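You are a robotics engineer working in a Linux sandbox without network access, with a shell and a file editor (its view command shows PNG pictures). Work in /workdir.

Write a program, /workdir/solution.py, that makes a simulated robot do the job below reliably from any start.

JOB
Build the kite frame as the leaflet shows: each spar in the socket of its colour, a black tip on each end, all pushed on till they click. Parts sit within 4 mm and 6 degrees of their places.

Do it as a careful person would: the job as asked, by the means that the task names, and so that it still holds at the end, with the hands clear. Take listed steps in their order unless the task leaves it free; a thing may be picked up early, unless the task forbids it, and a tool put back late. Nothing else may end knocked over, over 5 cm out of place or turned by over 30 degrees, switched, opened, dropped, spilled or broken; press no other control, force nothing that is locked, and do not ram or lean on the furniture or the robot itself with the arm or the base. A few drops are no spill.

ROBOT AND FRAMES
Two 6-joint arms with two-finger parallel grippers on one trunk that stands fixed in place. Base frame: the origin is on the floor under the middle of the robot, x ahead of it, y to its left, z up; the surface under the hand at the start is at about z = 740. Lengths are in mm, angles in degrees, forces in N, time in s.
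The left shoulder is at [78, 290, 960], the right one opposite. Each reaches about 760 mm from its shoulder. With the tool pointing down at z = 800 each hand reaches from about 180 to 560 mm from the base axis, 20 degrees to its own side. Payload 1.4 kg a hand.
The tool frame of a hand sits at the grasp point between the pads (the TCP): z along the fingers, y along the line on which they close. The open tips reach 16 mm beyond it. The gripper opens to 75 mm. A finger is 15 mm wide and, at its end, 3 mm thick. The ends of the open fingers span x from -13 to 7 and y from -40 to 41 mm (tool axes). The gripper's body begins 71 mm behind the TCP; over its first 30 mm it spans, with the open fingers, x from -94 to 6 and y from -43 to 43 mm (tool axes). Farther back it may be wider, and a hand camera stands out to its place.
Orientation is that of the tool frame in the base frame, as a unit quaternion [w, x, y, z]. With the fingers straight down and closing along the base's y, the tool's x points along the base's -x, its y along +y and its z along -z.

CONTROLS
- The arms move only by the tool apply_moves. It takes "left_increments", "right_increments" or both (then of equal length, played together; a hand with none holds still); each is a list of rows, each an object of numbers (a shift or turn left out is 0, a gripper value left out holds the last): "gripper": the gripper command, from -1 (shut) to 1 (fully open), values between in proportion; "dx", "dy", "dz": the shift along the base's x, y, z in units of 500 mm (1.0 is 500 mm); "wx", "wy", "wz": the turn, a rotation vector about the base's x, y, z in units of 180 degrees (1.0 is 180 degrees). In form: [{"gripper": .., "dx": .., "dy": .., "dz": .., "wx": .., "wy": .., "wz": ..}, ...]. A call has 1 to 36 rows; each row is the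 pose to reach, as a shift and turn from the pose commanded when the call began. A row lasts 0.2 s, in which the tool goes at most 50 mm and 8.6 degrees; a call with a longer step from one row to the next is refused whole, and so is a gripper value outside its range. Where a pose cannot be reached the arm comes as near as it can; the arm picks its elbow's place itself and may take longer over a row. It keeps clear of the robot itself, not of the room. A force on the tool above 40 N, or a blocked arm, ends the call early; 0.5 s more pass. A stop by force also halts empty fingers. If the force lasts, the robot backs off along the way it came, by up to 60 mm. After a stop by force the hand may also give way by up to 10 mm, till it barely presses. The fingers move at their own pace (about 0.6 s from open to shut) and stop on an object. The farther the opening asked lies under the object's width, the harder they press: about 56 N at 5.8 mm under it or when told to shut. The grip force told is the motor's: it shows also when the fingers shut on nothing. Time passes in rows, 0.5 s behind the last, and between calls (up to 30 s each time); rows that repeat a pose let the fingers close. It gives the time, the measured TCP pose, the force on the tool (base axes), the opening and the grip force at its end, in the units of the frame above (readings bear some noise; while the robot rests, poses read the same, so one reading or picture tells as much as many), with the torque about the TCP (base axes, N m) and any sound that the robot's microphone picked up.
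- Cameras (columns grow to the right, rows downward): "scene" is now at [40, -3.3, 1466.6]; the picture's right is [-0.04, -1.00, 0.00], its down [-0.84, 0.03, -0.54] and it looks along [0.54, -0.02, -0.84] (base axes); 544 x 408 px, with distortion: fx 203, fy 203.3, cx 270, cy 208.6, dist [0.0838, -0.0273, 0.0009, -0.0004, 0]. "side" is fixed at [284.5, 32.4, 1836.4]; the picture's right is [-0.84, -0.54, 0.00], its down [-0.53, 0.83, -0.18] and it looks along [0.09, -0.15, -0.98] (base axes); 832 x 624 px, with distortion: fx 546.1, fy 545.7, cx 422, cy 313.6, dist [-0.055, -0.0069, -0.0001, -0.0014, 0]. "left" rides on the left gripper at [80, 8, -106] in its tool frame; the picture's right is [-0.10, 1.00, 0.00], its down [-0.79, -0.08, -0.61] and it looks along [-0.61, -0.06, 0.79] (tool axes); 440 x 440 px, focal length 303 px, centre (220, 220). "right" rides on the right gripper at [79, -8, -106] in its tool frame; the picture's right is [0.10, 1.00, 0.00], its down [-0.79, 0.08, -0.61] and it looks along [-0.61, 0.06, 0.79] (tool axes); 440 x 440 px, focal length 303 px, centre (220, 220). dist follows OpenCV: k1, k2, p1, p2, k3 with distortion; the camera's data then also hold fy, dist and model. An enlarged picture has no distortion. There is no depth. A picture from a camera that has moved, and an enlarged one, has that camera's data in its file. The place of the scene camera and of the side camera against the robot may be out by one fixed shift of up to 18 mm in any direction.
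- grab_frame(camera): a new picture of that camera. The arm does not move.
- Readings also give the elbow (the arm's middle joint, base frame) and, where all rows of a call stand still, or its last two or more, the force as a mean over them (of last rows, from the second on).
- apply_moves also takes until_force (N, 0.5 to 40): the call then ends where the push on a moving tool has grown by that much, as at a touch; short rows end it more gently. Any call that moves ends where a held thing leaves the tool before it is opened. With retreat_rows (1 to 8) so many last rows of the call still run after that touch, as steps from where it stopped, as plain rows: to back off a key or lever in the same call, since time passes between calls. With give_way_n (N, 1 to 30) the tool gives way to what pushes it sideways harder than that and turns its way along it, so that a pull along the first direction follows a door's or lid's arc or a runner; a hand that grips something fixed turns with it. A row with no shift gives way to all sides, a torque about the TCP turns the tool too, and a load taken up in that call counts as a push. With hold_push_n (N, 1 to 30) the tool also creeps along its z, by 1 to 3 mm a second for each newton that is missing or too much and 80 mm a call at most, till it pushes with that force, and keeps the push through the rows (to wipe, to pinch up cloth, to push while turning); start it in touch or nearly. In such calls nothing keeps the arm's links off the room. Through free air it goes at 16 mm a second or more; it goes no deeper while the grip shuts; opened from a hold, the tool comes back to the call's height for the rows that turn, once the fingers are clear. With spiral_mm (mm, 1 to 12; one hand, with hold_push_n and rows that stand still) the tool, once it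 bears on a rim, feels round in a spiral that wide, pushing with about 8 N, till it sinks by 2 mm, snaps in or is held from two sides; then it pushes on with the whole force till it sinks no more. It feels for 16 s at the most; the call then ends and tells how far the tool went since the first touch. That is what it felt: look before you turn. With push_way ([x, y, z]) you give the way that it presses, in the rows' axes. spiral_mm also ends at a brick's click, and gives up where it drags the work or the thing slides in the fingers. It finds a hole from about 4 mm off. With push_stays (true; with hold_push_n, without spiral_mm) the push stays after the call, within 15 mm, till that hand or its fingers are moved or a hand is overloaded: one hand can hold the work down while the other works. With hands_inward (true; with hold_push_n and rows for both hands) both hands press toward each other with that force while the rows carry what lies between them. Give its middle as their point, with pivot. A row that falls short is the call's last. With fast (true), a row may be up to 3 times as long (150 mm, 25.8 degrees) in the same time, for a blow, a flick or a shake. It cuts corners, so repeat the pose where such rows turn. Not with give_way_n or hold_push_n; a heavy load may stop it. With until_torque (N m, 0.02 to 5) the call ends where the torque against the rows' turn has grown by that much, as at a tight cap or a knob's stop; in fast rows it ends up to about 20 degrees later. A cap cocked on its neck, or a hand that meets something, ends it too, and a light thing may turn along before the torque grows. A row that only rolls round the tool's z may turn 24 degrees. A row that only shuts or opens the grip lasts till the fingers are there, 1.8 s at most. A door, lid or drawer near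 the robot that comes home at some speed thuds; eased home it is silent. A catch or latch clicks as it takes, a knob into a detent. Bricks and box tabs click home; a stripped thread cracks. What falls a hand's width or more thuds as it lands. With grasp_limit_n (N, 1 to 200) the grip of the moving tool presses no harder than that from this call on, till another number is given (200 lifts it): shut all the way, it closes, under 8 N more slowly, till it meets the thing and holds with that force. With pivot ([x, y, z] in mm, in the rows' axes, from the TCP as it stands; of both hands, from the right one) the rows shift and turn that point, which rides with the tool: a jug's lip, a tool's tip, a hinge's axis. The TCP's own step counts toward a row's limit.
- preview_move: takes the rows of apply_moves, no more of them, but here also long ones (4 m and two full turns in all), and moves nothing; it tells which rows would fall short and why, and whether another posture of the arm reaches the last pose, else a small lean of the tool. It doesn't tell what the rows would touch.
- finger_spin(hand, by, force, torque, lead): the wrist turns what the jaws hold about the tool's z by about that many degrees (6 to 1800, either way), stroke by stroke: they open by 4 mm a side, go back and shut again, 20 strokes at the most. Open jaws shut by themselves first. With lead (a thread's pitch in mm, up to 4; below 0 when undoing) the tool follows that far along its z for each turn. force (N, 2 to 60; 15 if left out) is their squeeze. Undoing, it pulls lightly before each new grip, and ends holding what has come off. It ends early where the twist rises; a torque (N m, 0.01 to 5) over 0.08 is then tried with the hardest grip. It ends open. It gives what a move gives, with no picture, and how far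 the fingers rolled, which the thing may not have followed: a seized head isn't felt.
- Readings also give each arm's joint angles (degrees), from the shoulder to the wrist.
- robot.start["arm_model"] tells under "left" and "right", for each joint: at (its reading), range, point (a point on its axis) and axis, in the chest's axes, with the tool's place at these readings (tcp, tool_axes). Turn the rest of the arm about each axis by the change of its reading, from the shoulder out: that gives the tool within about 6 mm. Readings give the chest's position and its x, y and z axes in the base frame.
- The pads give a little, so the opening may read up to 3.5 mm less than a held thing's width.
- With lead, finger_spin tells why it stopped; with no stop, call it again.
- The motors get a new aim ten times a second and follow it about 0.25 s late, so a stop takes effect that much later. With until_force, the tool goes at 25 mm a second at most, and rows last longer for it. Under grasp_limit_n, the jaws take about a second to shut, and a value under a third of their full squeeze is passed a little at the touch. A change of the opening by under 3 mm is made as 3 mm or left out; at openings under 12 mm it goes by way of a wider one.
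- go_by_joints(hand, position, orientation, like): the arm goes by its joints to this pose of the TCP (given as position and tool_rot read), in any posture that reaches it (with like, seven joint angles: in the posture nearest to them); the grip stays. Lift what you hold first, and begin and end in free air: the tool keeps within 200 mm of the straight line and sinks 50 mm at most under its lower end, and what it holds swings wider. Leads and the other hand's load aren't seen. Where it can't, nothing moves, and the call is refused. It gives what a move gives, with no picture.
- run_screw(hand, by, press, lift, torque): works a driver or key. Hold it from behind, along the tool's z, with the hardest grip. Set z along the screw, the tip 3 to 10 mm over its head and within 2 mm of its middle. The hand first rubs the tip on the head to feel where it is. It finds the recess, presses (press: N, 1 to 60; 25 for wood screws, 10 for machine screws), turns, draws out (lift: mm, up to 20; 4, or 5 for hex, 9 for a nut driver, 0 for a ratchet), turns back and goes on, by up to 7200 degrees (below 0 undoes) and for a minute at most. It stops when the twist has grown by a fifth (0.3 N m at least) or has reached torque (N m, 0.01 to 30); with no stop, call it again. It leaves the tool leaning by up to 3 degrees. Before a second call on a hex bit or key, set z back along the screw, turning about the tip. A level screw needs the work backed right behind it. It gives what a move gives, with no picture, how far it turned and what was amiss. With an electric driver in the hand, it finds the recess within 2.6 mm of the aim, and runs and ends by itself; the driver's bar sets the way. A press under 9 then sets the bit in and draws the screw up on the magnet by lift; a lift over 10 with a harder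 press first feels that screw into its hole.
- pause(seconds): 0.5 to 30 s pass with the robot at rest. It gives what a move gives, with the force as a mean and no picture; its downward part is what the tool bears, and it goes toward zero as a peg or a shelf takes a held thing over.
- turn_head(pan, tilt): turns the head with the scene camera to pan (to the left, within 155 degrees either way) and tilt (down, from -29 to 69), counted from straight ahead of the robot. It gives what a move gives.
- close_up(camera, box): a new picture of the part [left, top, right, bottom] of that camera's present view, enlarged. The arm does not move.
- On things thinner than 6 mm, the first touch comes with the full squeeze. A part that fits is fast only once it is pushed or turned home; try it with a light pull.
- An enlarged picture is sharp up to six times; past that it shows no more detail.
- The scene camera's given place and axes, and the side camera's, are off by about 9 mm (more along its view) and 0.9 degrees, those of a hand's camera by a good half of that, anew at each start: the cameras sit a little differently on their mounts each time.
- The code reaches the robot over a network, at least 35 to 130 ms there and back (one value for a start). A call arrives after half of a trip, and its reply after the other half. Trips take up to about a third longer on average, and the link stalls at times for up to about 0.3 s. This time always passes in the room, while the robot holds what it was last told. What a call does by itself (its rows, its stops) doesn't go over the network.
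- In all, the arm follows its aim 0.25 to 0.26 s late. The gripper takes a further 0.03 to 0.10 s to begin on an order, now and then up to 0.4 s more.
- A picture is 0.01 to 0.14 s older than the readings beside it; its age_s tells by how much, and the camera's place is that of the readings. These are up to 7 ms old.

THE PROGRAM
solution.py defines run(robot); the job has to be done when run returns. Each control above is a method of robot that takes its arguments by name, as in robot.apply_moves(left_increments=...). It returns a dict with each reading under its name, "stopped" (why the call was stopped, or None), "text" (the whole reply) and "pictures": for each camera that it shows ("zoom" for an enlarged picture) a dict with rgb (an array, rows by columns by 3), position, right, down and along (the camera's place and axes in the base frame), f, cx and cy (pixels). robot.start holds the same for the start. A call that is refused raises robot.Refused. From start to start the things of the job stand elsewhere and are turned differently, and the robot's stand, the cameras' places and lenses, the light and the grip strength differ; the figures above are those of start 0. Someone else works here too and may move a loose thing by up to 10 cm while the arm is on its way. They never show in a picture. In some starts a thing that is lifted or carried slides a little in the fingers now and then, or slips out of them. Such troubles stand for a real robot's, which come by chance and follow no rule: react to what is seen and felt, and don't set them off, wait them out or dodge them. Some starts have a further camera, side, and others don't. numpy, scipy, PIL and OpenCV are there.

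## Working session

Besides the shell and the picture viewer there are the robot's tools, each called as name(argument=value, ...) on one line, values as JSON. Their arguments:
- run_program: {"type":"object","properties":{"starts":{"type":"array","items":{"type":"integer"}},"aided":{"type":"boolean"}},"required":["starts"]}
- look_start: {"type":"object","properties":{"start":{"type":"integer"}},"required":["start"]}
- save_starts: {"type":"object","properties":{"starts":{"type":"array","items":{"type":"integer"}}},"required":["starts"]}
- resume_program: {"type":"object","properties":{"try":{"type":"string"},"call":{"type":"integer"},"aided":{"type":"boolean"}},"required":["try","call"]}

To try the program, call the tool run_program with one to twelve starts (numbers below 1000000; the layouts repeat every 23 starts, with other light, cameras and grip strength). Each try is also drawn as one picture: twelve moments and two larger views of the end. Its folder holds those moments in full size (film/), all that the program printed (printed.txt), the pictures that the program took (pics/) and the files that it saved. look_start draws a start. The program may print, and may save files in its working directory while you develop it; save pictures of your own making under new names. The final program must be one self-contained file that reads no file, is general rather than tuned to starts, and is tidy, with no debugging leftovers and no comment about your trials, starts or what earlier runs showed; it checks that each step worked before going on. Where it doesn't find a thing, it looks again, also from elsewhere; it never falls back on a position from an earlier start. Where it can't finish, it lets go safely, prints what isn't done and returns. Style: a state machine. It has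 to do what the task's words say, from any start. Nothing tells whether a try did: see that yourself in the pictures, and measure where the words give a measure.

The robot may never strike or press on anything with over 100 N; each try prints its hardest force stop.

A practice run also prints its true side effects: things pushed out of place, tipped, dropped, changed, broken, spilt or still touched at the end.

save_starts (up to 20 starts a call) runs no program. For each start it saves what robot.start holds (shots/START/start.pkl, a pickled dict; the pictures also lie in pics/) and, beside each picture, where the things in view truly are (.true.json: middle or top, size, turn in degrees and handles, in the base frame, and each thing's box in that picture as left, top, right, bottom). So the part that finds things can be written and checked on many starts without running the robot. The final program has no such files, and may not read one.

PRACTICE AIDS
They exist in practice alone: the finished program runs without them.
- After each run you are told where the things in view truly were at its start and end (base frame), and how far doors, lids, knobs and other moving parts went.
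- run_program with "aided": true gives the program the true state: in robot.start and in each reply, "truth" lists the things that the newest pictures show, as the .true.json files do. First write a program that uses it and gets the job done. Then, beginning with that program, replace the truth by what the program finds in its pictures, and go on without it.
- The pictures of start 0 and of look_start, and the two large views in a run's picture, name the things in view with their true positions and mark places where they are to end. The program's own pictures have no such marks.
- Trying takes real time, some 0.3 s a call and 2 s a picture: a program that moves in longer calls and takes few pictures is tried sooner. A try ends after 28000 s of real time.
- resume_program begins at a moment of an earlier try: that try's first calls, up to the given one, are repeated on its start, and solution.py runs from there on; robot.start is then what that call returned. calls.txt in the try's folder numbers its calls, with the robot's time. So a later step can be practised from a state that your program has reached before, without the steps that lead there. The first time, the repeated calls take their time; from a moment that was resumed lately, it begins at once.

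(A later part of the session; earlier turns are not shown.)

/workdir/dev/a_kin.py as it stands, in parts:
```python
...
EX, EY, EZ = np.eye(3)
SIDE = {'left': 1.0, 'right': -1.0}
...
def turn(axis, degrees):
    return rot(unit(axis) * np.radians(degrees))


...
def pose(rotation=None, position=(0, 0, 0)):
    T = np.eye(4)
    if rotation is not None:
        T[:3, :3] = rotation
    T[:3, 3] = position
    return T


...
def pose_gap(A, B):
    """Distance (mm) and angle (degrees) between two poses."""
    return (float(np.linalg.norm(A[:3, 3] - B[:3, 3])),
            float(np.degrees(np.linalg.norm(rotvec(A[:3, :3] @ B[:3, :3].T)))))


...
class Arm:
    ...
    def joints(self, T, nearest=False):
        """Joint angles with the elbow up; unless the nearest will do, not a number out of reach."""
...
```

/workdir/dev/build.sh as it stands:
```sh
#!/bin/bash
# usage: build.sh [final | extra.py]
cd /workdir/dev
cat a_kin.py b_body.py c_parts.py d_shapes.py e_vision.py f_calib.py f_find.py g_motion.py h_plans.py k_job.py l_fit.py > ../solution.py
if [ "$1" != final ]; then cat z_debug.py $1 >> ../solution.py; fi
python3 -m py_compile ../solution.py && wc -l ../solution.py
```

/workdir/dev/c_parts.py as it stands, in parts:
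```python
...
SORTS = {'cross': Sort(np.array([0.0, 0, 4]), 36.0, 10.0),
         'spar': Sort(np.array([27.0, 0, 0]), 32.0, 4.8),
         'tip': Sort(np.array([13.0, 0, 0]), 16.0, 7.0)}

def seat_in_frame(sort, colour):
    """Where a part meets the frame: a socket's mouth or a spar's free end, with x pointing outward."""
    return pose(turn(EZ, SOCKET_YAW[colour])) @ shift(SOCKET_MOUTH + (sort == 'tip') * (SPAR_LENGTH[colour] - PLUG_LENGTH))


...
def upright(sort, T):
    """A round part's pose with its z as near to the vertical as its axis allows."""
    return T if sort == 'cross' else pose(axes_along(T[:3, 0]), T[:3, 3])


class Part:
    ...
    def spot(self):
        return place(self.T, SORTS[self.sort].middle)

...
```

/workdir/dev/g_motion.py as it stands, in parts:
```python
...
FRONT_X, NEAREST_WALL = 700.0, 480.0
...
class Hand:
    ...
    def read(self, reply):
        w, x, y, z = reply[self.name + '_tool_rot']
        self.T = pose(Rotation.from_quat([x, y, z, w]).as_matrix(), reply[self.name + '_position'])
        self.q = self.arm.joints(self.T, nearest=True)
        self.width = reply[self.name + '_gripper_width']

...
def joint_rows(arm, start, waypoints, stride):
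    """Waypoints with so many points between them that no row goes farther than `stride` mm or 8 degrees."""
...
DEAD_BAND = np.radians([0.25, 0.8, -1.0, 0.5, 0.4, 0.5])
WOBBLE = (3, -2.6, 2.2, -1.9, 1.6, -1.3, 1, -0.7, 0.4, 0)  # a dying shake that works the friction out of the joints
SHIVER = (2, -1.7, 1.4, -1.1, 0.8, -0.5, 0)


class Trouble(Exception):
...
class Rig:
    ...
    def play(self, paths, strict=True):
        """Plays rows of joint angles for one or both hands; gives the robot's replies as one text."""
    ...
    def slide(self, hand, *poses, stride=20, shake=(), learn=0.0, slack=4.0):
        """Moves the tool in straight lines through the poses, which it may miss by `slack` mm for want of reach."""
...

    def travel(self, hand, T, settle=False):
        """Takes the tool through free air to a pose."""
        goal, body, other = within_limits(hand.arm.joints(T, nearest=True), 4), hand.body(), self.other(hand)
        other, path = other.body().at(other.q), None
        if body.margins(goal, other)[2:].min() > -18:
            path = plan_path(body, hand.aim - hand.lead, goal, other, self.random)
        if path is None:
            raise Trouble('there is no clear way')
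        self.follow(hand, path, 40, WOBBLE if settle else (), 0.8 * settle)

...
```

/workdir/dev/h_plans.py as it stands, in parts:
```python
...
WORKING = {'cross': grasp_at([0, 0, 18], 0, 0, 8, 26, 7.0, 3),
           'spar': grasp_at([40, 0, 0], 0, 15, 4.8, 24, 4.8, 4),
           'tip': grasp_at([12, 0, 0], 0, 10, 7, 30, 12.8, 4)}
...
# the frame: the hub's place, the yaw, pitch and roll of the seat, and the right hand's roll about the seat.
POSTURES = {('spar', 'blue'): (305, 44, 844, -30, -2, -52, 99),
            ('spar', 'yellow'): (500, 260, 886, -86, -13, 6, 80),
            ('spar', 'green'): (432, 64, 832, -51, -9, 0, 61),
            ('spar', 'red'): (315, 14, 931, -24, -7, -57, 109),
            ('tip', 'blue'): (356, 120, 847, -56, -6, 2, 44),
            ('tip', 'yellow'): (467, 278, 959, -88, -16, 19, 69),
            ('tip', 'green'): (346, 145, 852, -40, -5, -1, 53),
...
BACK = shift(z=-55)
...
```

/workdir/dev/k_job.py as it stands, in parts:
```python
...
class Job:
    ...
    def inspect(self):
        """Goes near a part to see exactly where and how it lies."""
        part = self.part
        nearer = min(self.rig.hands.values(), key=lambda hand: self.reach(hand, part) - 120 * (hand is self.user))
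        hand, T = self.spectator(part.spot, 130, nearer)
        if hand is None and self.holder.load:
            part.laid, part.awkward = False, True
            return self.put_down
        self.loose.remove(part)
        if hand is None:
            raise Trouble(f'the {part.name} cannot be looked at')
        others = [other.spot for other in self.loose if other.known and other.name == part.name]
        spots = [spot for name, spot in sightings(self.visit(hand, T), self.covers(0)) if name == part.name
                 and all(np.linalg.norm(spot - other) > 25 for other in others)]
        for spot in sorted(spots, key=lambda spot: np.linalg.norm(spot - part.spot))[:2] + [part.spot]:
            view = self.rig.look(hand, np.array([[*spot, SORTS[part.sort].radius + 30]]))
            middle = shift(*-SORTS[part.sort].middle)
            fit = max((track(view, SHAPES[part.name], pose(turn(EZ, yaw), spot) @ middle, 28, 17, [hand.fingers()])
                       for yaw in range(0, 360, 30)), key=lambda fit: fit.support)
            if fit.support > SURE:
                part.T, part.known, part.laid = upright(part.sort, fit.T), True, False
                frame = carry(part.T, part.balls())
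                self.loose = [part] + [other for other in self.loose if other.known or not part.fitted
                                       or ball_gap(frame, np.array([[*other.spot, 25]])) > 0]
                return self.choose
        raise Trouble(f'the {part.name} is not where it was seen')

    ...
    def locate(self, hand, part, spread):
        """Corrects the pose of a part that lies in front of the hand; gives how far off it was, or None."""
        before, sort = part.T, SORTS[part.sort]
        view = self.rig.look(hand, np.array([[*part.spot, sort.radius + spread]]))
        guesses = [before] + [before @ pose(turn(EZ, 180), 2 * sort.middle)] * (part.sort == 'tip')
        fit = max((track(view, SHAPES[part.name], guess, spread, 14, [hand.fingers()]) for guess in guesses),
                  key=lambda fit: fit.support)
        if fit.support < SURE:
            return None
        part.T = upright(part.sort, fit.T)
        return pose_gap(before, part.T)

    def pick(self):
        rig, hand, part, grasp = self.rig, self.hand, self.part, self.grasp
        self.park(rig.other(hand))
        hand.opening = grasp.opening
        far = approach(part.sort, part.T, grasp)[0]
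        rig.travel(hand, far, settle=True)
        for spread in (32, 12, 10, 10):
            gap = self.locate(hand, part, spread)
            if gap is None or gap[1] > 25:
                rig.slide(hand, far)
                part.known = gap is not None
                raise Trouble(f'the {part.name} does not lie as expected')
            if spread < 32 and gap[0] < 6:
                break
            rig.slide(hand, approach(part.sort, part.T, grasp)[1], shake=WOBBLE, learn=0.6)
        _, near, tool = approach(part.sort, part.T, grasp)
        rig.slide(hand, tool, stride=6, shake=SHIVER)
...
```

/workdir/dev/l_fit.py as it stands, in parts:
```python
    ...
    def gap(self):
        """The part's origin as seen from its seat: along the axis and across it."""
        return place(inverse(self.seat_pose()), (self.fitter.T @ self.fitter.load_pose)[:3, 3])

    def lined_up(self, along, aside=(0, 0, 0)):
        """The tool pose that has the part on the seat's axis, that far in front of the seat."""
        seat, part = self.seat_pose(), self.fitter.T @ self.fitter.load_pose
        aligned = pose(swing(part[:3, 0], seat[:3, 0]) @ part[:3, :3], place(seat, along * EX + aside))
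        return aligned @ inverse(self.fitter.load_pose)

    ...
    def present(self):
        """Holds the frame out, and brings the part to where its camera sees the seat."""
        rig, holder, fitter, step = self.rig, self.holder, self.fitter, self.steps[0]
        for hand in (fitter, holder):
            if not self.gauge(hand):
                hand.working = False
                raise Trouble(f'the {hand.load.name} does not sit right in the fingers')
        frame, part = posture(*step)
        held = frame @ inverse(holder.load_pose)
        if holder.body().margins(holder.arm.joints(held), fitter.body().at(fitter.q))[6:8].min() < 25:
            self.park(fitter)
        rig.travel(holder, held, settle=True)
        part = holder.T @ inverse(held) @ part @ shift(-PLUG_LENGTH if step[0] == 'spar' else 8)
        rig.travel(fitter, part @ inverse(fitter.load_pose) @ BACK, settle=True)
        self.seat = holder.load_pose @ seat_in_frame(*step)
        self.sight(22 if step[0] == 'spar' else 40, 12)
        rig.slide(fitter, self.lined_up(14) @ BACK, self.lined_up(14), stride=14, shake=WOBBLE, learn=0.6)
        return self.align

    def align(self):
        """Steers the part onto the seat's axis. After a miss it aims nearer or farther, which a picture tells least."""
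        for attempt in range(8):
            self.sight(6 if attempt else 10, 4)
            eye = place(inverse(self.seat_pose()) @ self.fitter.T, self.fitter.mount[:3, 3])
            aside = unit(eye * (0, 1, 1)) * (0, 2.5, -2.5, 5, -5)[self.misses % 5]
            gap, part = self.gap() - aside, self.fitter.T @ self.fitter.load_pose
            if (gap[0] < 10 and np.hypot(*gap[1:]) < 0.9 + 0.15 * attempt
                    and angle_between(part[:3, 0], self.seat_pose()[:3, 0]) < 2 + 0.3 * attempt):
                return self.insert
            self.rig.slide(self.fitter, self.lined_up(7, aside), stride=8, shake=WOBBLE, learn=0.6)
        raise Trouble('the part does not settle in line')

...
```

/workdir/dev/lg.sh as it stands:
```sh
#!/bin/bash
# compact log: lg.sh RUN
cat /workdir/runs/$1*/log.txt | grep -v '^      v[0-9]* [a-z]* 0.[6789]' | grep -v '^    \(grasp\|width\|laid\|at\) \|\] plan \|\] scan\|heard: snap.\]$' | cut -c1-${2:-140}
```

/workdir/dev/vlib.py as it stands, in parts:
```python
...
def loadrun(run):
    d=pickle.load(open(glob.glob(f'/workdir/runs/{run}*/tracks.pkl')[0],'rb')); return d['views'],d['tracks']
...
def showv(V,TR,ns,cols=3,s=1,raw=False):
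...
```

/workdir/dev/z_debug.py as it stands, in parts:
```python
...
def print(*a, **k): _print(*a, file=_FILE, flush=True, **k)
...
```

```bash
cd /workdir/dev; cat > ed.py <<'E'
def sub(f,a,b,n=1):
    f='/workdir/dev/'+f; s=open(f).read(); assert s.count(a)>=1,(f,a); open(f,'w').write(s.replace(a,b) if n==0 else s.replace(a,b,n))
E
python3 - <<'E'
from ed import sub
sub('h_plans.py',"""{('spar', 'blue'): (305, 44, 844, -30, -2, -52, 99),
            ('spar', 'yellow'): (500, 260, 886, -86, -13, 6, 80),""","""{('spar', 'yellow'): (487, 186, 840, -91, -29, 0, 85),
            ('spar', 'blue'): (315, 18, 843, -32, -4, -51, 98),""")
sub('h_plans.py',"""            ('tip', 'blue'): (356, 120, 847, -56, -6, 2, 44),
            ('tip', 'yellow'): (467, 278, 959, -88, -16, 19, 69),""","""            ('tip', 'yellow'): (489, 199, 919, -94, -21, 12, 72),
            ('tip', 'blue'): (356, 120, 847, -56, -6, 2, 44),""")
sub('k_job.py',"""        part = self.part
        nearer =""","""        part = self.part
        for hand in self.rig.hands.values():  # things lie well clear of the walls
            hand.wall = np.clip(SIDE[hand.name] * part.spot[1] + 130, hand.wall, NEAREST_WALL + 120)
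        nearer =""")
sub('k_job.py',"""        guesses = [before] + [before @ pose(turn(EZ, 180), 2 * sort.middle)] * (part.sort == 'tip')
""","""        guesses = [before] + [before @ END_FOR_END] * (part.sort == 'tip')
""")
sub('k_job.py',"""        part.T = upright(part.sort, fit.T)
        return pose_gap(before, part.T)
""","""        part.T = upright(part.sort, fit.T)
        if part.T[:3, 0] @ before[:3, 0] < 0 and self.grasp is not WORKING[part.sort]:
            self.grasp, before = self.grasp._replace(T=END_FOR_END @ self.grasp.T), before @ END_FOR_END
        return pose_gap(before, part.T)
""")
sub('k_job.py',"""            gap = self.locate(hand, part, spread)
""","""            gap, grasp = self.locate(hand, part, spread), self.grasp
""")
sub('c_parts.py',"""

def seat_in_frame""","""END_FOR_END = pose(turn(EZ, 180), 2 * SORTS['tip'].middle)


def seat_in_frame""")
sub('l_fit.py',"""            self.rig.slide(self.fitter, self.lined_up(7, aside), stride=8, shake=WOBBLE, learn=0.6)
""","""            self.rig.close_in(self.fitter, self.lined_up(7, aside), self.lined_up(-5, aside))
            print('      closed', self.gap() - aside)
""")
sub('l_fit.py',"""        rig.slide(fitter, self.lined_up(14) @ BACK, self.lined_up(14), stride=14, shake=WOBBLE, learn=0.6)
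""","""        rig.slide(fitter, self.lined_up(20) @ BACK, self.lined_up(20), stride=14)
        rig.close_in(fitter, self.lined_up(14), self.lined_up(2))
        print('      closed', self.gap())
""")
sub('l_fit.py',"""            if (gap[0] < 10 and np.hypot""","""            if (attempt and gap[0] < 10 and np.hypot""")
sub('g_motion.py',"""    def travel(self""","""    def close_in(self, hand, T, beyond):
        \"\"\"Comes to a pose from behind, so that each joint's friction is taken up for going on toward `beyond`.\"\"\"
        goal = hand.arm.joints(T, nearest=True)
        onward = hand.arm.joints(beyond, nearest=True) - goal
        slack = np.sign(onward) * np.abs(DEAD_BAND)
        back, end = goal + hand.lead - 2 * slack - 0.7 * onward, goal + hand.lead + slack
        rows = joint_rows(hand.arm, hand.aim, [back, back], 25) + [back + part * (end - back) for part in EASE]
        self.play({hand: rows})
        hand.lead = hand.lead + 0.85 * (goal - hand.q)

    def travel(self""")
sub('g_motion.py',"""SHIVER = (2, -1.7, 1.4, -1.1, 0.8, -0.5, 0)
""","""SHIVER = (2, -1.7, 1.4, -1.1, 0.8, -0.5, 0)
EASE = (0.35, 0.6, 0.8, 0.93, 1, 1)
""")
E
cd /workdir; export OMP_NUM_THREADS=1 OPENBLAS_NUM_THREADS=1; (python3 dev/mock.py 0 1 2 3 4 5 6 7 8 9 10 11 > /tmp/a.txt 2>&1 &  python3 dev/mock.py 12 13 14 15 16 17 18 19 20 21 22 > /tmp/b.txt 2>&1; wait); cat /tmp/a.txt /tmp/b.txt | grep -v closed | cut -c1-90
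```

```text
The kite frame is built.
0 251 calls 131 pics 2430 rows 11s L:tip/0 (411,-11)r81 L:tip/0 (409,66)r53 L:cro/20 (480,
The kite frame is built.
1 238 calls 124 pics 2272 rows 9s L:tip/10 (369,51)r96 L:tip/20 (333,-40)r56 L:cro R:yel/0
The kite frame is built.
2 251 calls 131 pics 2444 rows 9s L:tip/20 (397,-87)r84 L:tip/28 (411,9)r70 L:cro/10 (380,
The kite frame is built.
3 250 calls 128 pics 2440 rows 9s L:tip/34 (371,-47)r96 L:tip/45 (353,-123)r57 L:cro/0 (40
The kite frame is built.
4 247 calls 128 pics 2372 rows 9s L:tip/28 (331,-186)r56 L:tip/41 (353,-257)r50 L:cro/20 (
The kite frame is built.
5 242 calls 124 pics 2433 rows 9s L:tip/10 (306,-109)r36 L:tip/20 (357,-67)r35 L:cro R:yel
The kite frame is built.
6 256 calls 131 pics 2496 rows 9s L:tip/28 (343,-107)r70 L:tip/35 (331,13)r56 R:cro/20 (44
The kite frame is built.
7 239 calls 128 pics 2292 rows 9s L:tip/0 (389,-9)r116 L:tip/20 (351,-106)r76 L:cro R:yel/
The kite frame is built.
8 248 calls 127 pics 2396 rows 10s L:tip/20 (331,-126)r56 L:tip/28 (351,-194)r34 L:cro/0 (
The kite frame is built.
9 239 calls 127 pics 2313 rows 9s L:tip/28 (400,-127)r90 L:tip/35 (351,33)r76 L:cro R:yel/
The kite frame is built.
10 249 calls 131 pics 2475 rows 10s L:tip/0 (389,-9)r116 L:tip/10 (351,-86)r67 L:cro/20 (3
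The kite frame is built.
11 237 calls 126 pics 2301 rows 9s L:tip/10 (343,-107)r71 L:tip/10 (369,51)r96 L:cro R:yel
The kite frame is built.
12 248 calls 131 pics 2419 rows 10s L:tip/28 (363,-147)r91 L:tip/30 (451,-31)r121 L:cro/0 
The kite frame is built.
13 251 calls 131 pics 2393 rows 9s L:tip/0 (429,46)r59 L:tip/20 (340,-87)r58 L:cro/20 (400
The kite frame is built.
14 253 calls 134 pics 2501 rows 9s L:tip/28 (351,-166)r76 R:red/22 (374,-323)r94 L:tip/41 
The kite frame is built.
15 249 calls 132 pics 2315 rows 10s L:tip/10 (369,51)r96 L:tip/20 (333,-23)r56 L:cro/10 (4
The kite frame is built.
16 244 calls 127 pics 2443 rows 8s L:tip/30 (369,-109)r96 L:blu/28 (334,97)r54 L:red/35 (3
The kite frame is built.
17 253 calls 131 pics 2472 rows 10s L:tip/0 (449,46)r107 L:tip/10 (343,-87)r71 L:cro/20 (3
The kite frame is built.
18 248 calls 132 pics 2409 rows 11s L:tip/10 (389,-9)r116 L:tip/20 (353,-103)r76 L:cro/20 
The kite frame is built.
19 252 calls 128 pics 2474 rows 10s L:tip/10 (369,31)r96 R:red/47 (414,-263)r86 L:tip/20 (
The kite frame is built.
20 237 calls 130 pics 2265 rows 9s L:tip/20 (449,46)r98 L:tip/35 (311,33)r36 L:cro R:yel/0
The kite frame is built.
21 239 calls 126 pics 2319 rows 9s L:tip/28 (411,49)r78 L:tip/41 (333,-277)r56 L:cro R:yel
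The kite frame is built.
22 248 calls 127 pics 2395 rows 10s L:tip/10 (369,11)r96 L:tip/20 (343,-167)r71 L:cro/10 (
```

```bash
cd /workdir/dev; echo "Job.PATIENCE = 5" > x_p.py; ./build.sh x_p.py
```

```text
1673 ../solution.py
```

run_program(starts=[0,3,5,14])

```text
start 0: the program ran to its end; ended at 1002 s after 505 calls; force stops 0; side effects: none; picture: runs/028_start0/film.png
truly, at the start (base frame, mm): centre cross middle [531.0, 52.0, 757.0], turned 156.0 degrees; yellow spar middle [510.0, -218.0, 759.0], turned -123.0 degrees; spar tip middle [385.0, 340.0, 761.0], turned 12.0 degrees; blue spar middle [536.0, -194.0, 759.0], turned -123.0 degrees; spar tip middle [405.0, -394.0, 761.0], turned 22.0 degrees; red spar middle [554.0, -166.0, 759.0], turned -123.0 degrees; spar tip middle [428.0, 350.0, 761.0], turned 12.0 degrees; green spar middle [499.0, -252.0, 759.0], turned -123.0 degrees; spar tip middle [445.0, -378.0, 761.0], turned 22.0 degrees; tip board middle [406.0, 344.0, 748.0], turned -77.0 degrees; tip board middle [425.0, -387.0, 748.0], turned -68.0 degrees
truly, at the end (base frame, mm): centre cross middle [402.0, 259.0, 763.0], turned 13.0 degrees; yellow spar middle [329.0, 243.0, 756.0], turned -83.0 degrees; spar tip middle [272.0, 229.0, 757.0], turned 102.0 degrees; blue spar middle [534.0, 291.0, 750.0], turned 106.0 degrees; spar tip middle [442.0, 86.0, 747.0], turned -166.0 degrees; red spar middle [379.0, 354.0, 758.0], turned -170.0 degrees; spar tip middle [653.0, 319.0, 747.0], turned -76.0 degrees; green spar middle [423.0, 166.0, 750.0], turned 176.0 degrees; spar tip middle [361.0, 433.0, 761.0], turned 13.0 degrees; tip board middle [404.0, 345.0, 748.0], turned -78.0 degrees; tip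 board middle [424.0, -386.0, 748.0], turned -68.0 degrees; spar rest middle [518.0, -206.0, 750.0], turned -122.0 degrees
2 recoveries; The kite frame is built.

start 3: the program ran to its end; ended at 1041 s after 521 calls; force stops 0; side effects: none; picture: runs/028_start3/film.png
truly, at the start (base frame, mm): centre cross middle [472.0, 199.0, 757.0], turned 151.0 degrees; yellow spar middle [629.0, -189.0, 759.0], turned -67.0 degrees; spar tip middle [682.0, 425.0, 761.0], turned -38.0 degrees; blue spar middle [624.0, -154.0, 759.0], turned -67.0 degrees; spar tip middle [435.0, -254.0, 761.0], turned -15.0 degrees; red spar middle [611.0, -123.0, 759.0], turned -67.0 degrees; spar tip middle [716.0, 398.0, 761.0], turned -38.0 degrees; green spar middle [650.0, -217.0, 759.0], turned -67.0 degrees; spar tip middle [478.0, -265.0, 761.0], turned -15.0 degrees; tip board middle [455.0, -260.0, 748.0], turned -105.0 degrees
truly, at the end (base frame, mm): centre cross middle [358.0, 323.0, 757.0], turned -12.0 degrees; yellow spar middle [286.0, 338.0, 748.0], turned -102.0 degrees; spar tip middle [228.0, 350.0, 748.0], turned 78.0 degrees; blue spar middle [492.0, 296.0, 748.0], turned 79.0 degrees; spar tip middle [611.0, 271.0, 747.0], turned -101.0 degrees; red spar middle [378.0, 418.0, 748.0], turned 168.0 degrees; spar tip middle [395.0, 498.0, 748.0], turned 168.0 degrees; green spar middle [339.0, 228.0, 748.0], turned 168.0 degrees; spar tip middle [323.0, 149.0, 748.0], turned 168.0 degrees; tip board middle [455.0, -259.0, 748.0], turned -105.0 degrees
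5 recoveries; The kite frame is built.

start 5: the program ran to its end; ended at 1331 s after 686 calls; force stops 2, the hardest at 40 N; side effects: none; picture: runs/028_start5/film.png
truly, at the start (base frame, mm): centre cross middle [423.0, 20.0, 757.0], turned -149.0 degrees; yellow spar middle [475.0, -197.0, 759.0], turned -68.0 degrees; spar tip middle [440.0, 366.0, 761.0], turned -31.0 degrees; blue spar middle [471.0, -162.0, 759.0], turned -68.0 degrees; spar tip middle [446.0, -396.0, 761.0], turned 3.0 degrees; red spar middle [458.0, -131.0, 759.0], turned -68.0 degrees; spar tip middle [477.0, 343.0, 761.0], turned -31.0 degrees; green spar middle [497.0, -225.0, 759.0], turned -68.0 degrees; spar tip middle [490.0, -393.0, 761.0], turned 3.0 degrees; tip board middle [468.0, -396.0, 748.0], turned -87.0 degrees; tip board middle [457.0, 354.0, 748.0], turned -121.0 degrees; spar rest middle [468.0, -181.0, 750.0], turned -68.0 degrees
truly, at the end (base frame, mm): centre cross middle [461.0, 137.0, 757.0], turned 58.0 degrees; yellow spar middle [422.0, 74.0, 748.0], turned -33.0 degrees; spar tip middle [390.0, 24.0, 748.0], turned 148.0 degrees; blue spar middle [534.0, 252.0, 748.0], turned 148.0 degrees; spar tip middle [612.0, 42.0, 747.0], turned -122.0 degrees; red spar middle [379.0, 188.0, 748.0], turned -122.0 degrees; spar tip middle [599.0, 355.0, 747.0], turned -32.0 degrees; green spar middle [543.0, 85.0, 748.0], turned -123.0 degrees; spar tip middle [216.0, 63.0, 747.0], turned 141.0 degrees; tip board middle [457.0, 355.0, 748.0], turned -121.0 degrees; tip board middle [466.0, -396.0, 748.0], turned -87.0 degrees; spar rest middle [474.0, -190.0, 750.0], turned -69.0 degrees
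13 recoveries; Not done: tip of the red spar

start 14: the program ran to its end; ended at 956 s after 497 calls; force stops 0; side effects: none; picture: runs/028_start14/film.png
truly, at the start (base frame, mm): centre cross middle [467.0, 402.0, 757.0], turned 172.0 degrees; yellow spar middle [525.0, -57.0, 759.0], turned -112.0 degrees; spar tip middle [634.0, 410.0, 761.0], turned -19.0 degrees; blue spar middle [546.0, -28.0, 759.0], turned -112.0 degrees; spar tip middle [511.0, -267.0, 761.0], turned -18.0 degrees; red spar middle [558.0, 3.0, 759.0], turned -112.0 degrees; spar tip middle [676.0, 395.0, 761.0], turned -19.0 degrees; green spar middle [520.0, -91.0, 759.0], turned -112.0 degrees; spar tip middle [553.0, -281.0, 761.0], turned -18.0 degrees; tip board middle [531.0, -275.0, 748.0], turned -108.0 degrees; tip board middle [654.0, 402.0, 748.0], turned -109.0 degrees
truly, at the end (base frame, mm): centre cross middle [364.0, 73.0, 757.0], turned 3.0 degrees; yellow spar middle [290.0, 69.0, 748.0], turned -88.0 degrees; spar tip middle [622.0, 85.0, 747.0], turned -88.0 degrees; blue spar middle [501.0, 79.0, 748.0], turned 93.0 degrees; spar tip middle [356.0, 251.0, 748.0], turned 3.0 degrees; red spar middle [360.0, 169.0, 748.0], turned -177.0 degrees; spar tip middle [231.0, 66.0, 748.0], turned 93.0 degrees; green spar middle [369.0, -24.0, 748.0], turned -178.0 degrees; spar tip middle [373.0, -105.0, 748.0], turned -177.0 degrees; tip board middle [529.0, -274.0, 748.0], turned -107.0 degrees
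6 recoveries; The kite frame is built.
```

```bash
cd /workdir; dev/lg.sh 028_start0 150 | grep -v '\] \(inspect\|pick\|lay\)' | head -150
```

```text
[0 t=0] survey   
    loose [('tip', [423, 355]), ('tip', [380, 345]), ('cross', [513, 68]), ('yellow', [476, -201]), ('blue', [451, -144]), ('red', [503, -136]), ('gre
[17 t=4] calibrate   
    errors [array([-1.2, -3. ,  4.7]), array([0., 0., 0.])]
[20 t=14] calibrate   
    errors [array([-1.2, -3. ,  4.7]), array([-2.8, -0.8,  8.4])]
    loose [('tip', [423, 355]), ('tip', [380, 345]), ('cross', [513, 68]), ('yellow', [476, -201]), ('blue', [451, -144]), ('red', [503, -136]), ('gre
      v3 tip 0.39 d [ 2.8 -2.  -2.4] a 3.9
      v5 tip 0.50 d [3.2 1.4 0.1] a 3.7
      v6 tip 0.41 d [ 3.8 -1.9 -1.4] a 2.7
[112 t=199] present   
      closed [16.   2.2  6.2]
[120 t=218] align   
      closed [7.  0.2 1.8]
      closed [ 6.8 -0.4 -0.6]
[125 t=223] insert   
crossed [-9.2 -0.7  0.5]
in [-15.3  -0.1  -0. ]
seen [-14.4   0.1  -0.4]
[128 t=229] press   
[129 t=234] test   
pull [-10.   -0.5  -2.1]
[131 t=240] release   
[161 t=303] present   
      closed [13.  -0.  -3.4]
[168 t=321] align   
      closed [ 6.5 -0.2 -0.9]
      closed [ 6.5  0.2 -0.3]
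[173 t=327] insert   
crossed [-2.5  0.8  0.8]
in [-15.1  -0.4   0.7]
seen [-14.5  -0.5   0.1]
[176 t=333] press   
[177 t=337] test   
pull [-11.7  -1.9  -0.5]
[179 t=343] release   
[209 t=401] present   
      closed [13.5 -3.5 -1.8]
[216 t=415] align   
      closed [ 7.5 -0.1 -0.3]
      closed [7.  0.6 1.8]
      closed [ 6.8 -0.6 -1.5]
      closed [ 6.7  0.2 -0.6]
[225 t=426] insert   
crossed [-3.1 -0.3  0.6]
in [-13.9  -0.9   0.8]
seen [-13.3  -1.2   0.3]
[228 t=433] press   
[229 t=437] test   
pull [-11.3  -2.8   0.4]
[231 t=443] release   
[263 t=507] present   
      closed [12.9  0.7 -1.5]
[270 t=525] align   
      closed [ 6.6 -0.8 -1.8]
      closed [ 7.4 -0.8  0.7]
[275 t=531] insert   
crossed [-3.3  0.7  0.5]
in [-14.8   0.3   0.6]
seen [-14.3  -0.2  -0.4]
[278 t=537] press   
[279 t=542] test   
pull [-12.6  -2.2  -2.3]
[281 t=548] release   
      v63 tip 0.58 d [ 4.1  2.1 -5. ] a 6.4
      v63 tip 0.49 d [-3.4 -1.5 -5.8] a 3.4
      v64 tip 0.49 d [ 3.  -0.9 -2.6] a 3.9
      v64 tip 0.43 d [-2.4 -0.4 -4.2] a 4.2
[295 t=578] present   
      v65 tip 0.20 d [0.7 1.3 0.7] a 1.7
present: the tip does not sit right in the fingers
[296 t=578] recover   
      v66 tip 0.58 d [ 17.5  -6.2 -18.5] a 13.5
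      v67 tip 0.55 d [-0.4 -2.1 -2. ] a 3.0
[311 t=605] present   
      closed [15.7  2.8  4.2]
[318 t=622] align   
      closed [ 6.  -0.4 -0.5]
      closed [7.6 1.  1.3]
      closed [ 6.6 -1.7 -1.3]
      closed [7.3 0.7 0.9]
      closed [ 6.6 -0.6 -1. ]
      closed [ 7.1 -1.2 -2.5]
      closed [7.8 1.5 3.1]
      closed [ 7.2 -0.2 -0.9]
align: the part does not settle in line
[334 t=644] recover   
[337 t=654] present   
      closed [15.3  2.2  4.5]
[344 t=670] align   
      closed [ 7.5  0.1 -0. ]
      closed [7.  0.4 0.7]
      closed [ 6.2 -0.2 -0.5]
      closed [ 7.2  0.5 -1. ]
[353 t=681] insert   
crossed [-1.4  3.2  0.7]
in [-2.9  3.3  1.1]
[356 t=691] align   
      closed [6.8 0.6 1. ]
      closed [ 5.9 -0.4  1.1]
[361 t=696] insert   
crossed [-8.2 -1.9  0.1]
in [-12.2  -0.9   1. ]
seen [-12.1  -0.9   0.2]
[364 t=702] press   
press 18 [-12.1  -0.9   0.3] []
[366 t=711] test   
pull [-7.5  0.2 -2.5]
[368 t=717] release   
      v92 tip 0.58 d [ 2.2 -0.6  0.8] a 8.9
[380 t=745] present   
      closed [14.2 -2.6 -1.5]
[388 t=764] align   
      closed [ 7.4 -0.  -0.1]
      closed [5.5 0.3 0. ]
[393 t=769] insert   
crossed [-9.3  0.6 -0.4]
in [-11.1   0.7  -0.5]
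seen [-11.1   0.9  -1.3]
[396 t=775] press   
press 18 [-10.7   1.   -1.2] []
[398 t=784] test   
pull [-8.4 -0.2 -1.8]
[400 t=790] release   
      v101 tip 0.56 d [ 3.4  5.2 -7.8] a 11.6
      v102 tip 0.45 d [-0.3  4.5 -4.7] a 4.0
      v104 tip 0.56 d [ 0.3 -1.1  2.9] a 2.0
[430 t=847] present   
      closed [13.9 -2.5 -3.7]
[437 t=861] align   
      closed [ 6.9 -0.7  0.1]
[440 t=864] insert   
crossed [-11.    0.4  -0.2]
in [-11.7  -0.5   0.7]
seen [-11.7  -0.2   0.2]
[443 t=870] press   
press 18 [-11.8   0.1   0.1] []
[445 t=878] test   
pull [-9.   0.4 -0.9]
[447 t=884] release   
      v112 tip 0.54 d [  0.2   3.7 -11.1] a 9.4
      v113 tip 0.46 d [-0.   4.7 -5.7] a 1.1
      v115 tip 0.55 d [-0.4 -0.9 -0.1] a 1.1
[477 t=942] present   
      closed [11.5  0.3 -0.7]
[485 t=960] align   
      closed [ 7.8 -0.2 -0.6]
[488 t=963] insert   
crossed [-9.4 -0.4  0.3]
in [-10.7   0.    0.5]
```

View /workdir/runs/028_start0/film.png

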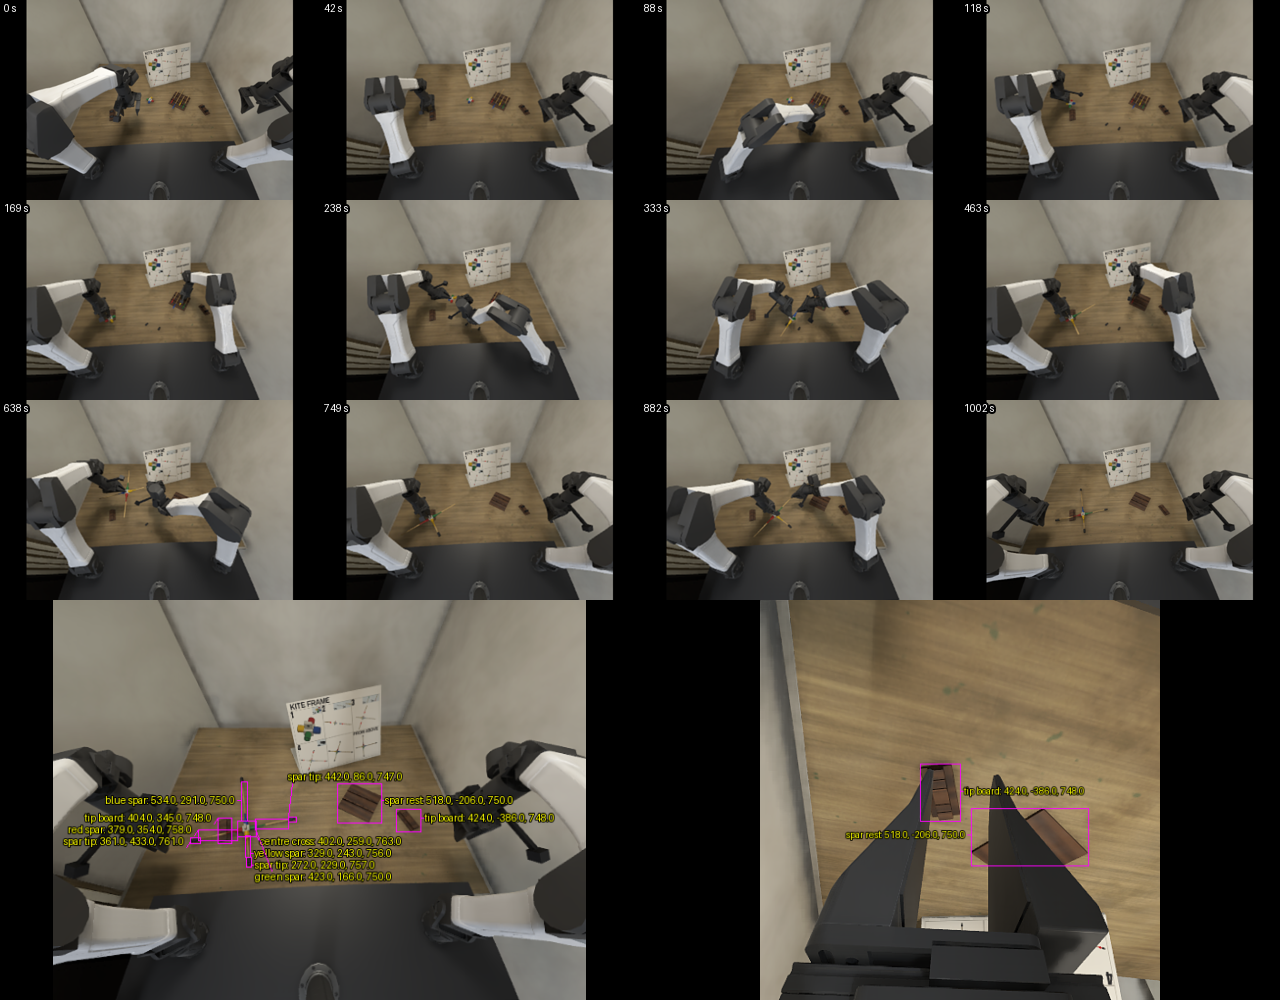

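```bash
cd /workdir; cat > dev/tr.sh <<'E'
#!/bin/bash
# troubles and presses of runs
for d in /workdir/runs/$1*; do echo "== $(basename $d) $(grep -o '^\[[0-9]* t=[0-9]*' $d/log.txt | tail -1)"; 
awk '/^\[/{tag=$1} /^[a-z_]*: /{print "  ",tag,$0} />>/&&!/heard: snap.\]$/{print "  ",substr($0,1,150)} /^press/{p=p" "$2; if($0~/snap/){all=all p","; p=""}} /^pull/{if(p!=""){all=all p"(none),";p=""}} /^crossed/{c++} /closed/{k++} /^(Not done|The kite)/{print "  ",$0} END{print "   presses:",all,"crossings",c,"close_ins",k}' $d/log.txt; done
E
chmod +x dev/tr.sh; dev/tr.sh 028
```

```text
== 028_start0 [504 t=1000
   [295 present: the tip does not sit right in the fingers
   [318 align: the part does not settle in line
   The kite frame is built.
   presses:  18, 18, 18, 18, 18 22, 18 22, 18 22, 18, crossings 9 close_ins 37
== 028_start14 [496 t=953
   [20 calibrate: the fingertips are not seen clearly
      >> 67 None ["left hand out of reach, approached as far as the arm can: row 4 (row 4: the arm would meet the robot's body; short by 8.0 mm and 0.0 d
   [60 lay: a move was cut short: out of reach
      >> 68 None ["left hand out of reach, approached as far as the arm can: row 1 (row 1: the arm would meet the robot's body; short by 17.0 mm and 0.0 
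   [67 recover: a move was cut short: out of reach
   [324 present: the part has shifted in the fingers
   [332 present: the tip does not sit right in the fingers
   [351 present: the tip does not sit right in the fingers
   The kite frame is built.
   presses:  18, 18, 18, 18, 18, 18, 18 22, 18 22, crossings 8 close_ins 20
== 028_start3 [520 t=1039
   [111 present: the seat is not seen
   [135 insert: the seat is not seen
   [141 present: the seat is not seen
   [148 present: the seat is not seen
   [363 pick: the tip does not lie as expected
   The kite frame is built.
   presses:  18, 18, 18, 18, 18 22, 18 22, 18 22, 18, crossings 9 close_ins 31
== 028_start5 [685 t=1329
   [71 pick: the fingers stopped at 14.0 mm on the yellow
   [84 pick: the fingers stopped at 14.0 mm on the yellow
   [95 pick: the fingers stopped at 14.0 mm on the yellow
   [108 pick: the fingers stopped at 14.0 mm on the yellow
   [341 pick: the tip does not lie as expected
   [364 pick: the fingers stopped at 0.0 mm on the tip
   [438 test: the part is not fast
      >> 521 None ['heard: pop']
   [523 test: the part is not fast
   [623 present: the tip does not sit right in the fingers
      >> 638 stopped in row 1 (right hand): the force on the tool passed its limit at 40 N (the readings are from after the stop); the commanded pose is 
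   [632 pick: a move was cut short: stopped in row 1 (right hand): the force on the tool passed its limit at 40 N (the readings are from after the stop); the commanded pose is now the measured one
      >> 647 stopped in row 1 (right hand): the force on the tool passed its limit at 40 N (the readings are from after the stop); the commanded pose is 
   [639 pick: a move was cut short: stopped in row 1 (right hand): the force on the tool passed its limit at 40 N (the readings are from after the stop); the commanded pose is now the measured one
   [648 pick: the tip does not lie as expected
   [669 pick: the fingers stopped at 0.0 mm on the tip
   Not done: tip of the red spar
   presses:  18, 18, 18, 18, 18 22 26(none), 18, 18, 18, 18 22, crossings 13 close_ins 58
```

```bash
cd /workdir; sed -n '/^\[6[0-9] .*yellow/,/^\[84 /p' runs/028_start5/log.txt | cut -c1-130 | head -24; echo ...; sed -n '/^\[33[0-9] /,$p' runs/028_start5/log.txt | cut -c1-120 | grep -v 'closed\| end 0.[6-9]\| cross 0.[6-9]' | awk '/^\[(39|4[0-2]|4[7-9]|5[3-9]|60)/{skip=1} /^\[(3[3-8]|4[3-6]|5[0-2]|6[1-9])/{skip=0} !skip' | head -170
```

```text
[67 t=112] inspect yellow [ 455.6 -209.8  755. ] 
    at [ 446.3 -201.8  755.5] axis [ 9.2  3.9 -0.1] support 0.97
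[71 t=120] plan yellow [ 446.3 -201.8  755.5] 
    grasp (array([  0.,   0., -10.]), 4.8) 0.7s
[71 t=120] pick yellow [ 446.3 -201.8  755.5] right
      v10 yellow 0.95 d [-1.5 -6.1 16.1] a 8.2
      v11 yellow 0.94 d [  1.4  -0.8 -14.2] a 7.1
      v12 yellow 0.95 d [ 1.2 -1.  -1. ] a 1.0
pick: the fingers stopped at 14.0 mm on the yellow
[81 t=142] recover   
[81 t=142] inspect yellow [ 448.6 -209.5  756.3] 
    at [ 446.6 -203.   754.7] axis [ 9.2  3.9 -0.3] support 0.92
[84 t=144] plan yellow [ 446.6 -203.   754.7] 
...
[332 t=619] insert   
crossed [-9.6 -0.5  0.3]
in [-15.   -0.4   0.6]
seen [-14.5   0.    0. ]
[335 t=625] press   
   >> 336 None ['heard: snap']
press 18 [-16.2   0.1  -0.8] ['heard: snap']
[336 t=630] test   
pull [-12.   -2.1  -1.3]
[338 t=636] release   
[341 t=641] plan tip [276.6 -27.4 747. ] 
    grasp working 0.0s
[341 t=641] pick tip [276.6 -27.4 747. ] right
      v87 tip 0.87 d [ 4.5  5.1 -6.8] a 3.5
      v87 tip 0.68 d [ -4.7  -5.1 -12.5] a 1.4
      v88 tip 0.56 d [ 1.6 -1.4 -6.8] a 5.9
      v88 tip 0.67 d [ 2.7  2.  -1. ] a 9.1
pick: the tip does not lie as expected
[347 t=657] recover   
[347 t=657] plan tip [273.7 -26.4 741.8] 
    grasp (array([  0.,   0., -10.]), 25.0) 1.0s
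[347 t=657] pick tip [273.7 -26.4 741.8] right
      v89 tip 0.55 d [ 2.5  4.1 -2.4] a 3.6
      v89 tip 0.66 d [-2.3 -3.6 -5.6] a 3.6
      v90 tip 0.60 d [-2.3  2.2  7.5] a 7.4
      v90 tip 0.44 d [3.1 0.  5.1] a 5.7
      v91 tip 0.69 d [ 1.5 -1.1 -0. ] a 1.0
      v91 tip 0.44 d [-1.6  4.7 -6.3] a 2.7
    width 24.8
[357 t=677] lay   right
    laid tip [ 266.5 -108.7  747. ] [5.  8.7 0. ]
[364 t=690] plan tip [ 266.5 -108.7  747. ] 
    grasp working 0.0s
[364 t=690] pick tip [ 266.5 -108.7  747. ] right
      v92 tip 0.83 d [  8.    7.2 -10.9] a 3.0
      v92 tip 0.66 d [ -6.8  -7.1 -12.4] a 6.0
      v93 tip 0.55 d [ 2.1 -1.3 -4. ] a 5.6
      v93 tip 0.50 d [2.3 2.3 2.1] a 7.9
pick: the fingers stopped at 0.0 mm on the tip
[372 t=708] recover   
[372 t=708] inspect tip [267.1 -97.5 734. ] 
    at [ 232.4 -107.7  744.4] axis [ -0.5 -10.   -0.4] support 0.82
[375 t=709] plan tip [308.7  86.5 747. ] 
    grasp working 0.0s
[375 t=709] pick tip [308.7  86.5 747. ] right
      v95 tip 0.86 d [ 5.9  0.4 -6.4] a 3.7
      v95 tip 0.67 d [ -5.7  -0.7 -10.1] a 1.4
      v96 tip 0.83 d [-2.5 -0.1  3.5] a 1.3
      v96 tip 0.72 d [ 4.3 -0.   2.4] a 8.3
    width 12.6
[383 t=728] present   
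      v97 tip 0.86 d [-5.8 -1.8 -3.1] a 1.6
      v99 tip 0.75 d [ 0.3 -0.6 -0.4] a 2.1
[432 t=808] insert   
crossed [-10.9   1.1   0.1]
in [-25.9   2.4  -4.4]
seen [-30.7   0.5  -4.1]
[435 t=814] press   
press 18 [-40.1   1.3  -2.2] []
press 22 [-42.2   1.1  -2.1] []
press 26 [-42.3   1.4  -1.4] []
[438 t=827] test   
pull [-10.7   1.2  -7.1]
test: the part is not fast
[439 t=831] recover   
[442 t=843] present   
      v121 tip 0.77 d [-0.8 -0.3  1.8] a 0.3
      v123 tip 0.84 d [ 0.6  0.4 -0.6] a 0.3
[449 t=858] align   
      v124 tip 0.84 d [ 0.2  0.1 -0.8] a 0.3
      v125 tip 0.84 d [ 0.1 -0.1  0.2] a 0.3
      v126 tip 0.84 d [ 0.  -0.2 -0.1] a 0.3
      v127 tip 0.81 d [ 0.2  0.  -0.1] a 0.2
      v128 tip 0.82 d [-0.5 -0.3  0.3] a 0.1
      v129 tip 0.83 d [ 0.2  0.2 -0.4] a 0.4
      v130 tip 0.83 d [ 0.2  0.1 -0.2] a 0.4
      v131 tip 0.85 d [-0.2  0.2 -0. ] a 0.5
[464 t=877] insert   
crossed [-10.8   2.7  -0.3]
in [-26.8   2.6  -4.1]
seen [-28.1  16.5  -6.2]
[468 t=887] align   
      v133 tip 0.72 d [-0.1 -0.   0.7] a 0.8
      v134 tip 0.84 d [-0.  -0.4 -0.5] a 0.6
      v135 tip 0.88 d [ 0.1  0.5 -0.3] a 0.4
      v136 tip 0.83 d [ 0.3 -0.4  0.6] a 0.5
[500 t=952] plan tip [330.8   9.2 747. ] 
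    grasp working 0.0s
[500 t=952] pick tip [330.8   9.2 747. ] right
      v140 tip 0.88 d [12.2 -3.9 -4.5] a 2.4
      v140 tip 0.69 d [-11.9   4.3  -7.8] a 1.8
      v141 tip 0.85 d [-3.4 -0.7  1.3] a 0.7
      v141 tip 0.71 d [ 4.7  0.7 -0.9] a 10.1
    width 12.6
[508 t=971] present   
      v142 tip 0.78 d [-3.5 -1.8 -3.7] a 0.7
      v144 tip 0.84 d [-0.1  0.3  0.1] a 1.0
[516 t=990] align   
      v145 tip 0.86 d [ 0.7 -0.8 -0.9] a 1.0
      v146 tip 0.87 d [-0.2  0.2 -0.2] a 0.1
[519 t=993] insert   
crossed [-10.7   1.   -0. ]
   >> 521 None ['heard: pop']
in [-12.4   3.2   3.3]
seen [-12.4   0.4  -0. ]
[522 t=999] press   
   >> 523 None ['heard: snap']
press 18 [-11.7  -2.   -1.9] ['heard: snap']
[523 t=1003] test   
pull [-0.  -4.2 -2.8]
test: the part is not fast
[524 t=1007] recover   
[527 t=1015] present   
      v148 tip 0.80 d [-0.5  0.   1.2] a 0.7
      v150 tip 0.79 d [ 0.5  0.1 -0.4] a 0.4
[615 t=1193] plan tip [330.8   9.2 747. ] 
    grasp working 0.0s
[615 t=1193] pick tip [330.8   9.2 747. ] right
      v169 tip 0.85 d [ 5.8 -1.9 -4.2] a 2.6
      v169 tip 0.66 d [ -6.4   1.6 -11.3] a 0.8
      v170 tip 0.84 d [-2.7 -1.1  1.3] a 0.3
      v170 tip 0.74 d [ 4.1  0.9 -0.8] a 10.8
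    width 12.6
[623 t=1210] present   
      v171 tip 0.50 d [-8.8 -2.4 -1.8] a 2.4
present: the tip does not sit right in the fingers
[624 t=1210] recover   
[624 t=1210] lay   right
    laid tip [ 243.4 -272.6  747. ] [ 2.6 -9.7  0. ]
[632 t=1228] plan tip [ 243.4 -272.6  747. ] 
    grasp working 0.0s
[632 t=1228] pick tip [ 243.4 -272.6  747. ] right
      v172 tip 0.79 d [-5.4  5.1 -6. ] a 3.1
      v172 tip 0.63 d [  5.9  -4.4 -13.2] a 8.3
      v173 tip 0.60 d [ 1.9 -1.8 -4.9] a 4.4
      v173 tip 0.57 d [1.9 2.6 0.1] a 6.7
   >> 638 stopped in row 1 (right hand): the force on the tool passed its limit at 40 N (the readings are from after the
pick: a move was cut short: stopped in row 1 (right hand): the force on the tool passed its limit at 40 N (the readings 
[638 t=1239] recover   
[639 t=1241] plan tip [ 244.6 -268.5  737.2] 
    grasp working 0.0s
[639 t=1241] pick tip [ 244.6 -268.5  737.2] right
      v174 tip 0.72 d [ 3.2  9.8 -1.1] a 2.5
      v174 tip 0.63 d [ -1.4 -10.3  -2.1] a 11.3
      v175 tip 0.58 d [ 4.2 -1.6 -4.5] a 0.9
      v175 tip 0.57 d [2.7 2.9 5.8] a 9.6
      v176 tip 0.53 d [ 0.5 -0.6 -0.7] a 0.9
      v176 tip 0.49 d [3.2 0.8 3.5] a 5.9
   >> 647 stopped in row 1 (right hand): the force on the tool passed its limit at 40 N (the readings are from after the
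pick: a move was cut short: stopped in row 1 (right hand): the force on the tool passed its limit at 40 N (the readings 
[647 t=1256] recover   
[648 t=1257] plan tip [ 253.8 -275.3  732.6] 
    grasp working 0.0s
[648 t=1257] pick tip [ 253.8 -275.3  732.6] right
      v177 tip 0.00 d [0.2 0.1 0.1] a 0.0
      v177 tip 0.00 d [0.5 0.3 0. ] a 0.1
pick: the tip does not lie as expected
[651 t=1261] recover   
[651 t=1261] inspect tip [ 253.8 -275.3  732.6] 
    at [ 281.2 -198.4  746. ] axis [ 5.9 -8.  -0.3] support 0.62
[654 t=1264] plan tip [ 281.2 -198.4  746. ] 
    grasp (array([  0.,   0., -10.]), 25.0) 0.7s
[654 t=1264] pick tip [ 281.2 -198.4  746. ] right
      v179 tip 0.68 d [-2.1  3.  -1.8] a 1.1
      v179 tip 0.57 d [ 3.4 -5.1 -8.7] a 0.7
      v180 tip 0.59 d [ 2.  -1.8 -0.4] a 0.6
      v180 tip 0.36 d [-0.8  2.2 -1.6] a 2.6
    width 24.8
[662 t=1282] lay   right
    laid tip [252.6  36.6 747. ] [ 9.7 -2.6  0. ]
```

```bash
cd /workdir; export OMP_NUM_THREADS=1; python3 - <<'E'
exec(open('dev/vlib.py').read())
V,TR=loadrun('028_start5'); showv(V,TR,[11,12,87,88,93,96,171,173,120,131,132,147],4,1)
E
```

```text
(no output)
```

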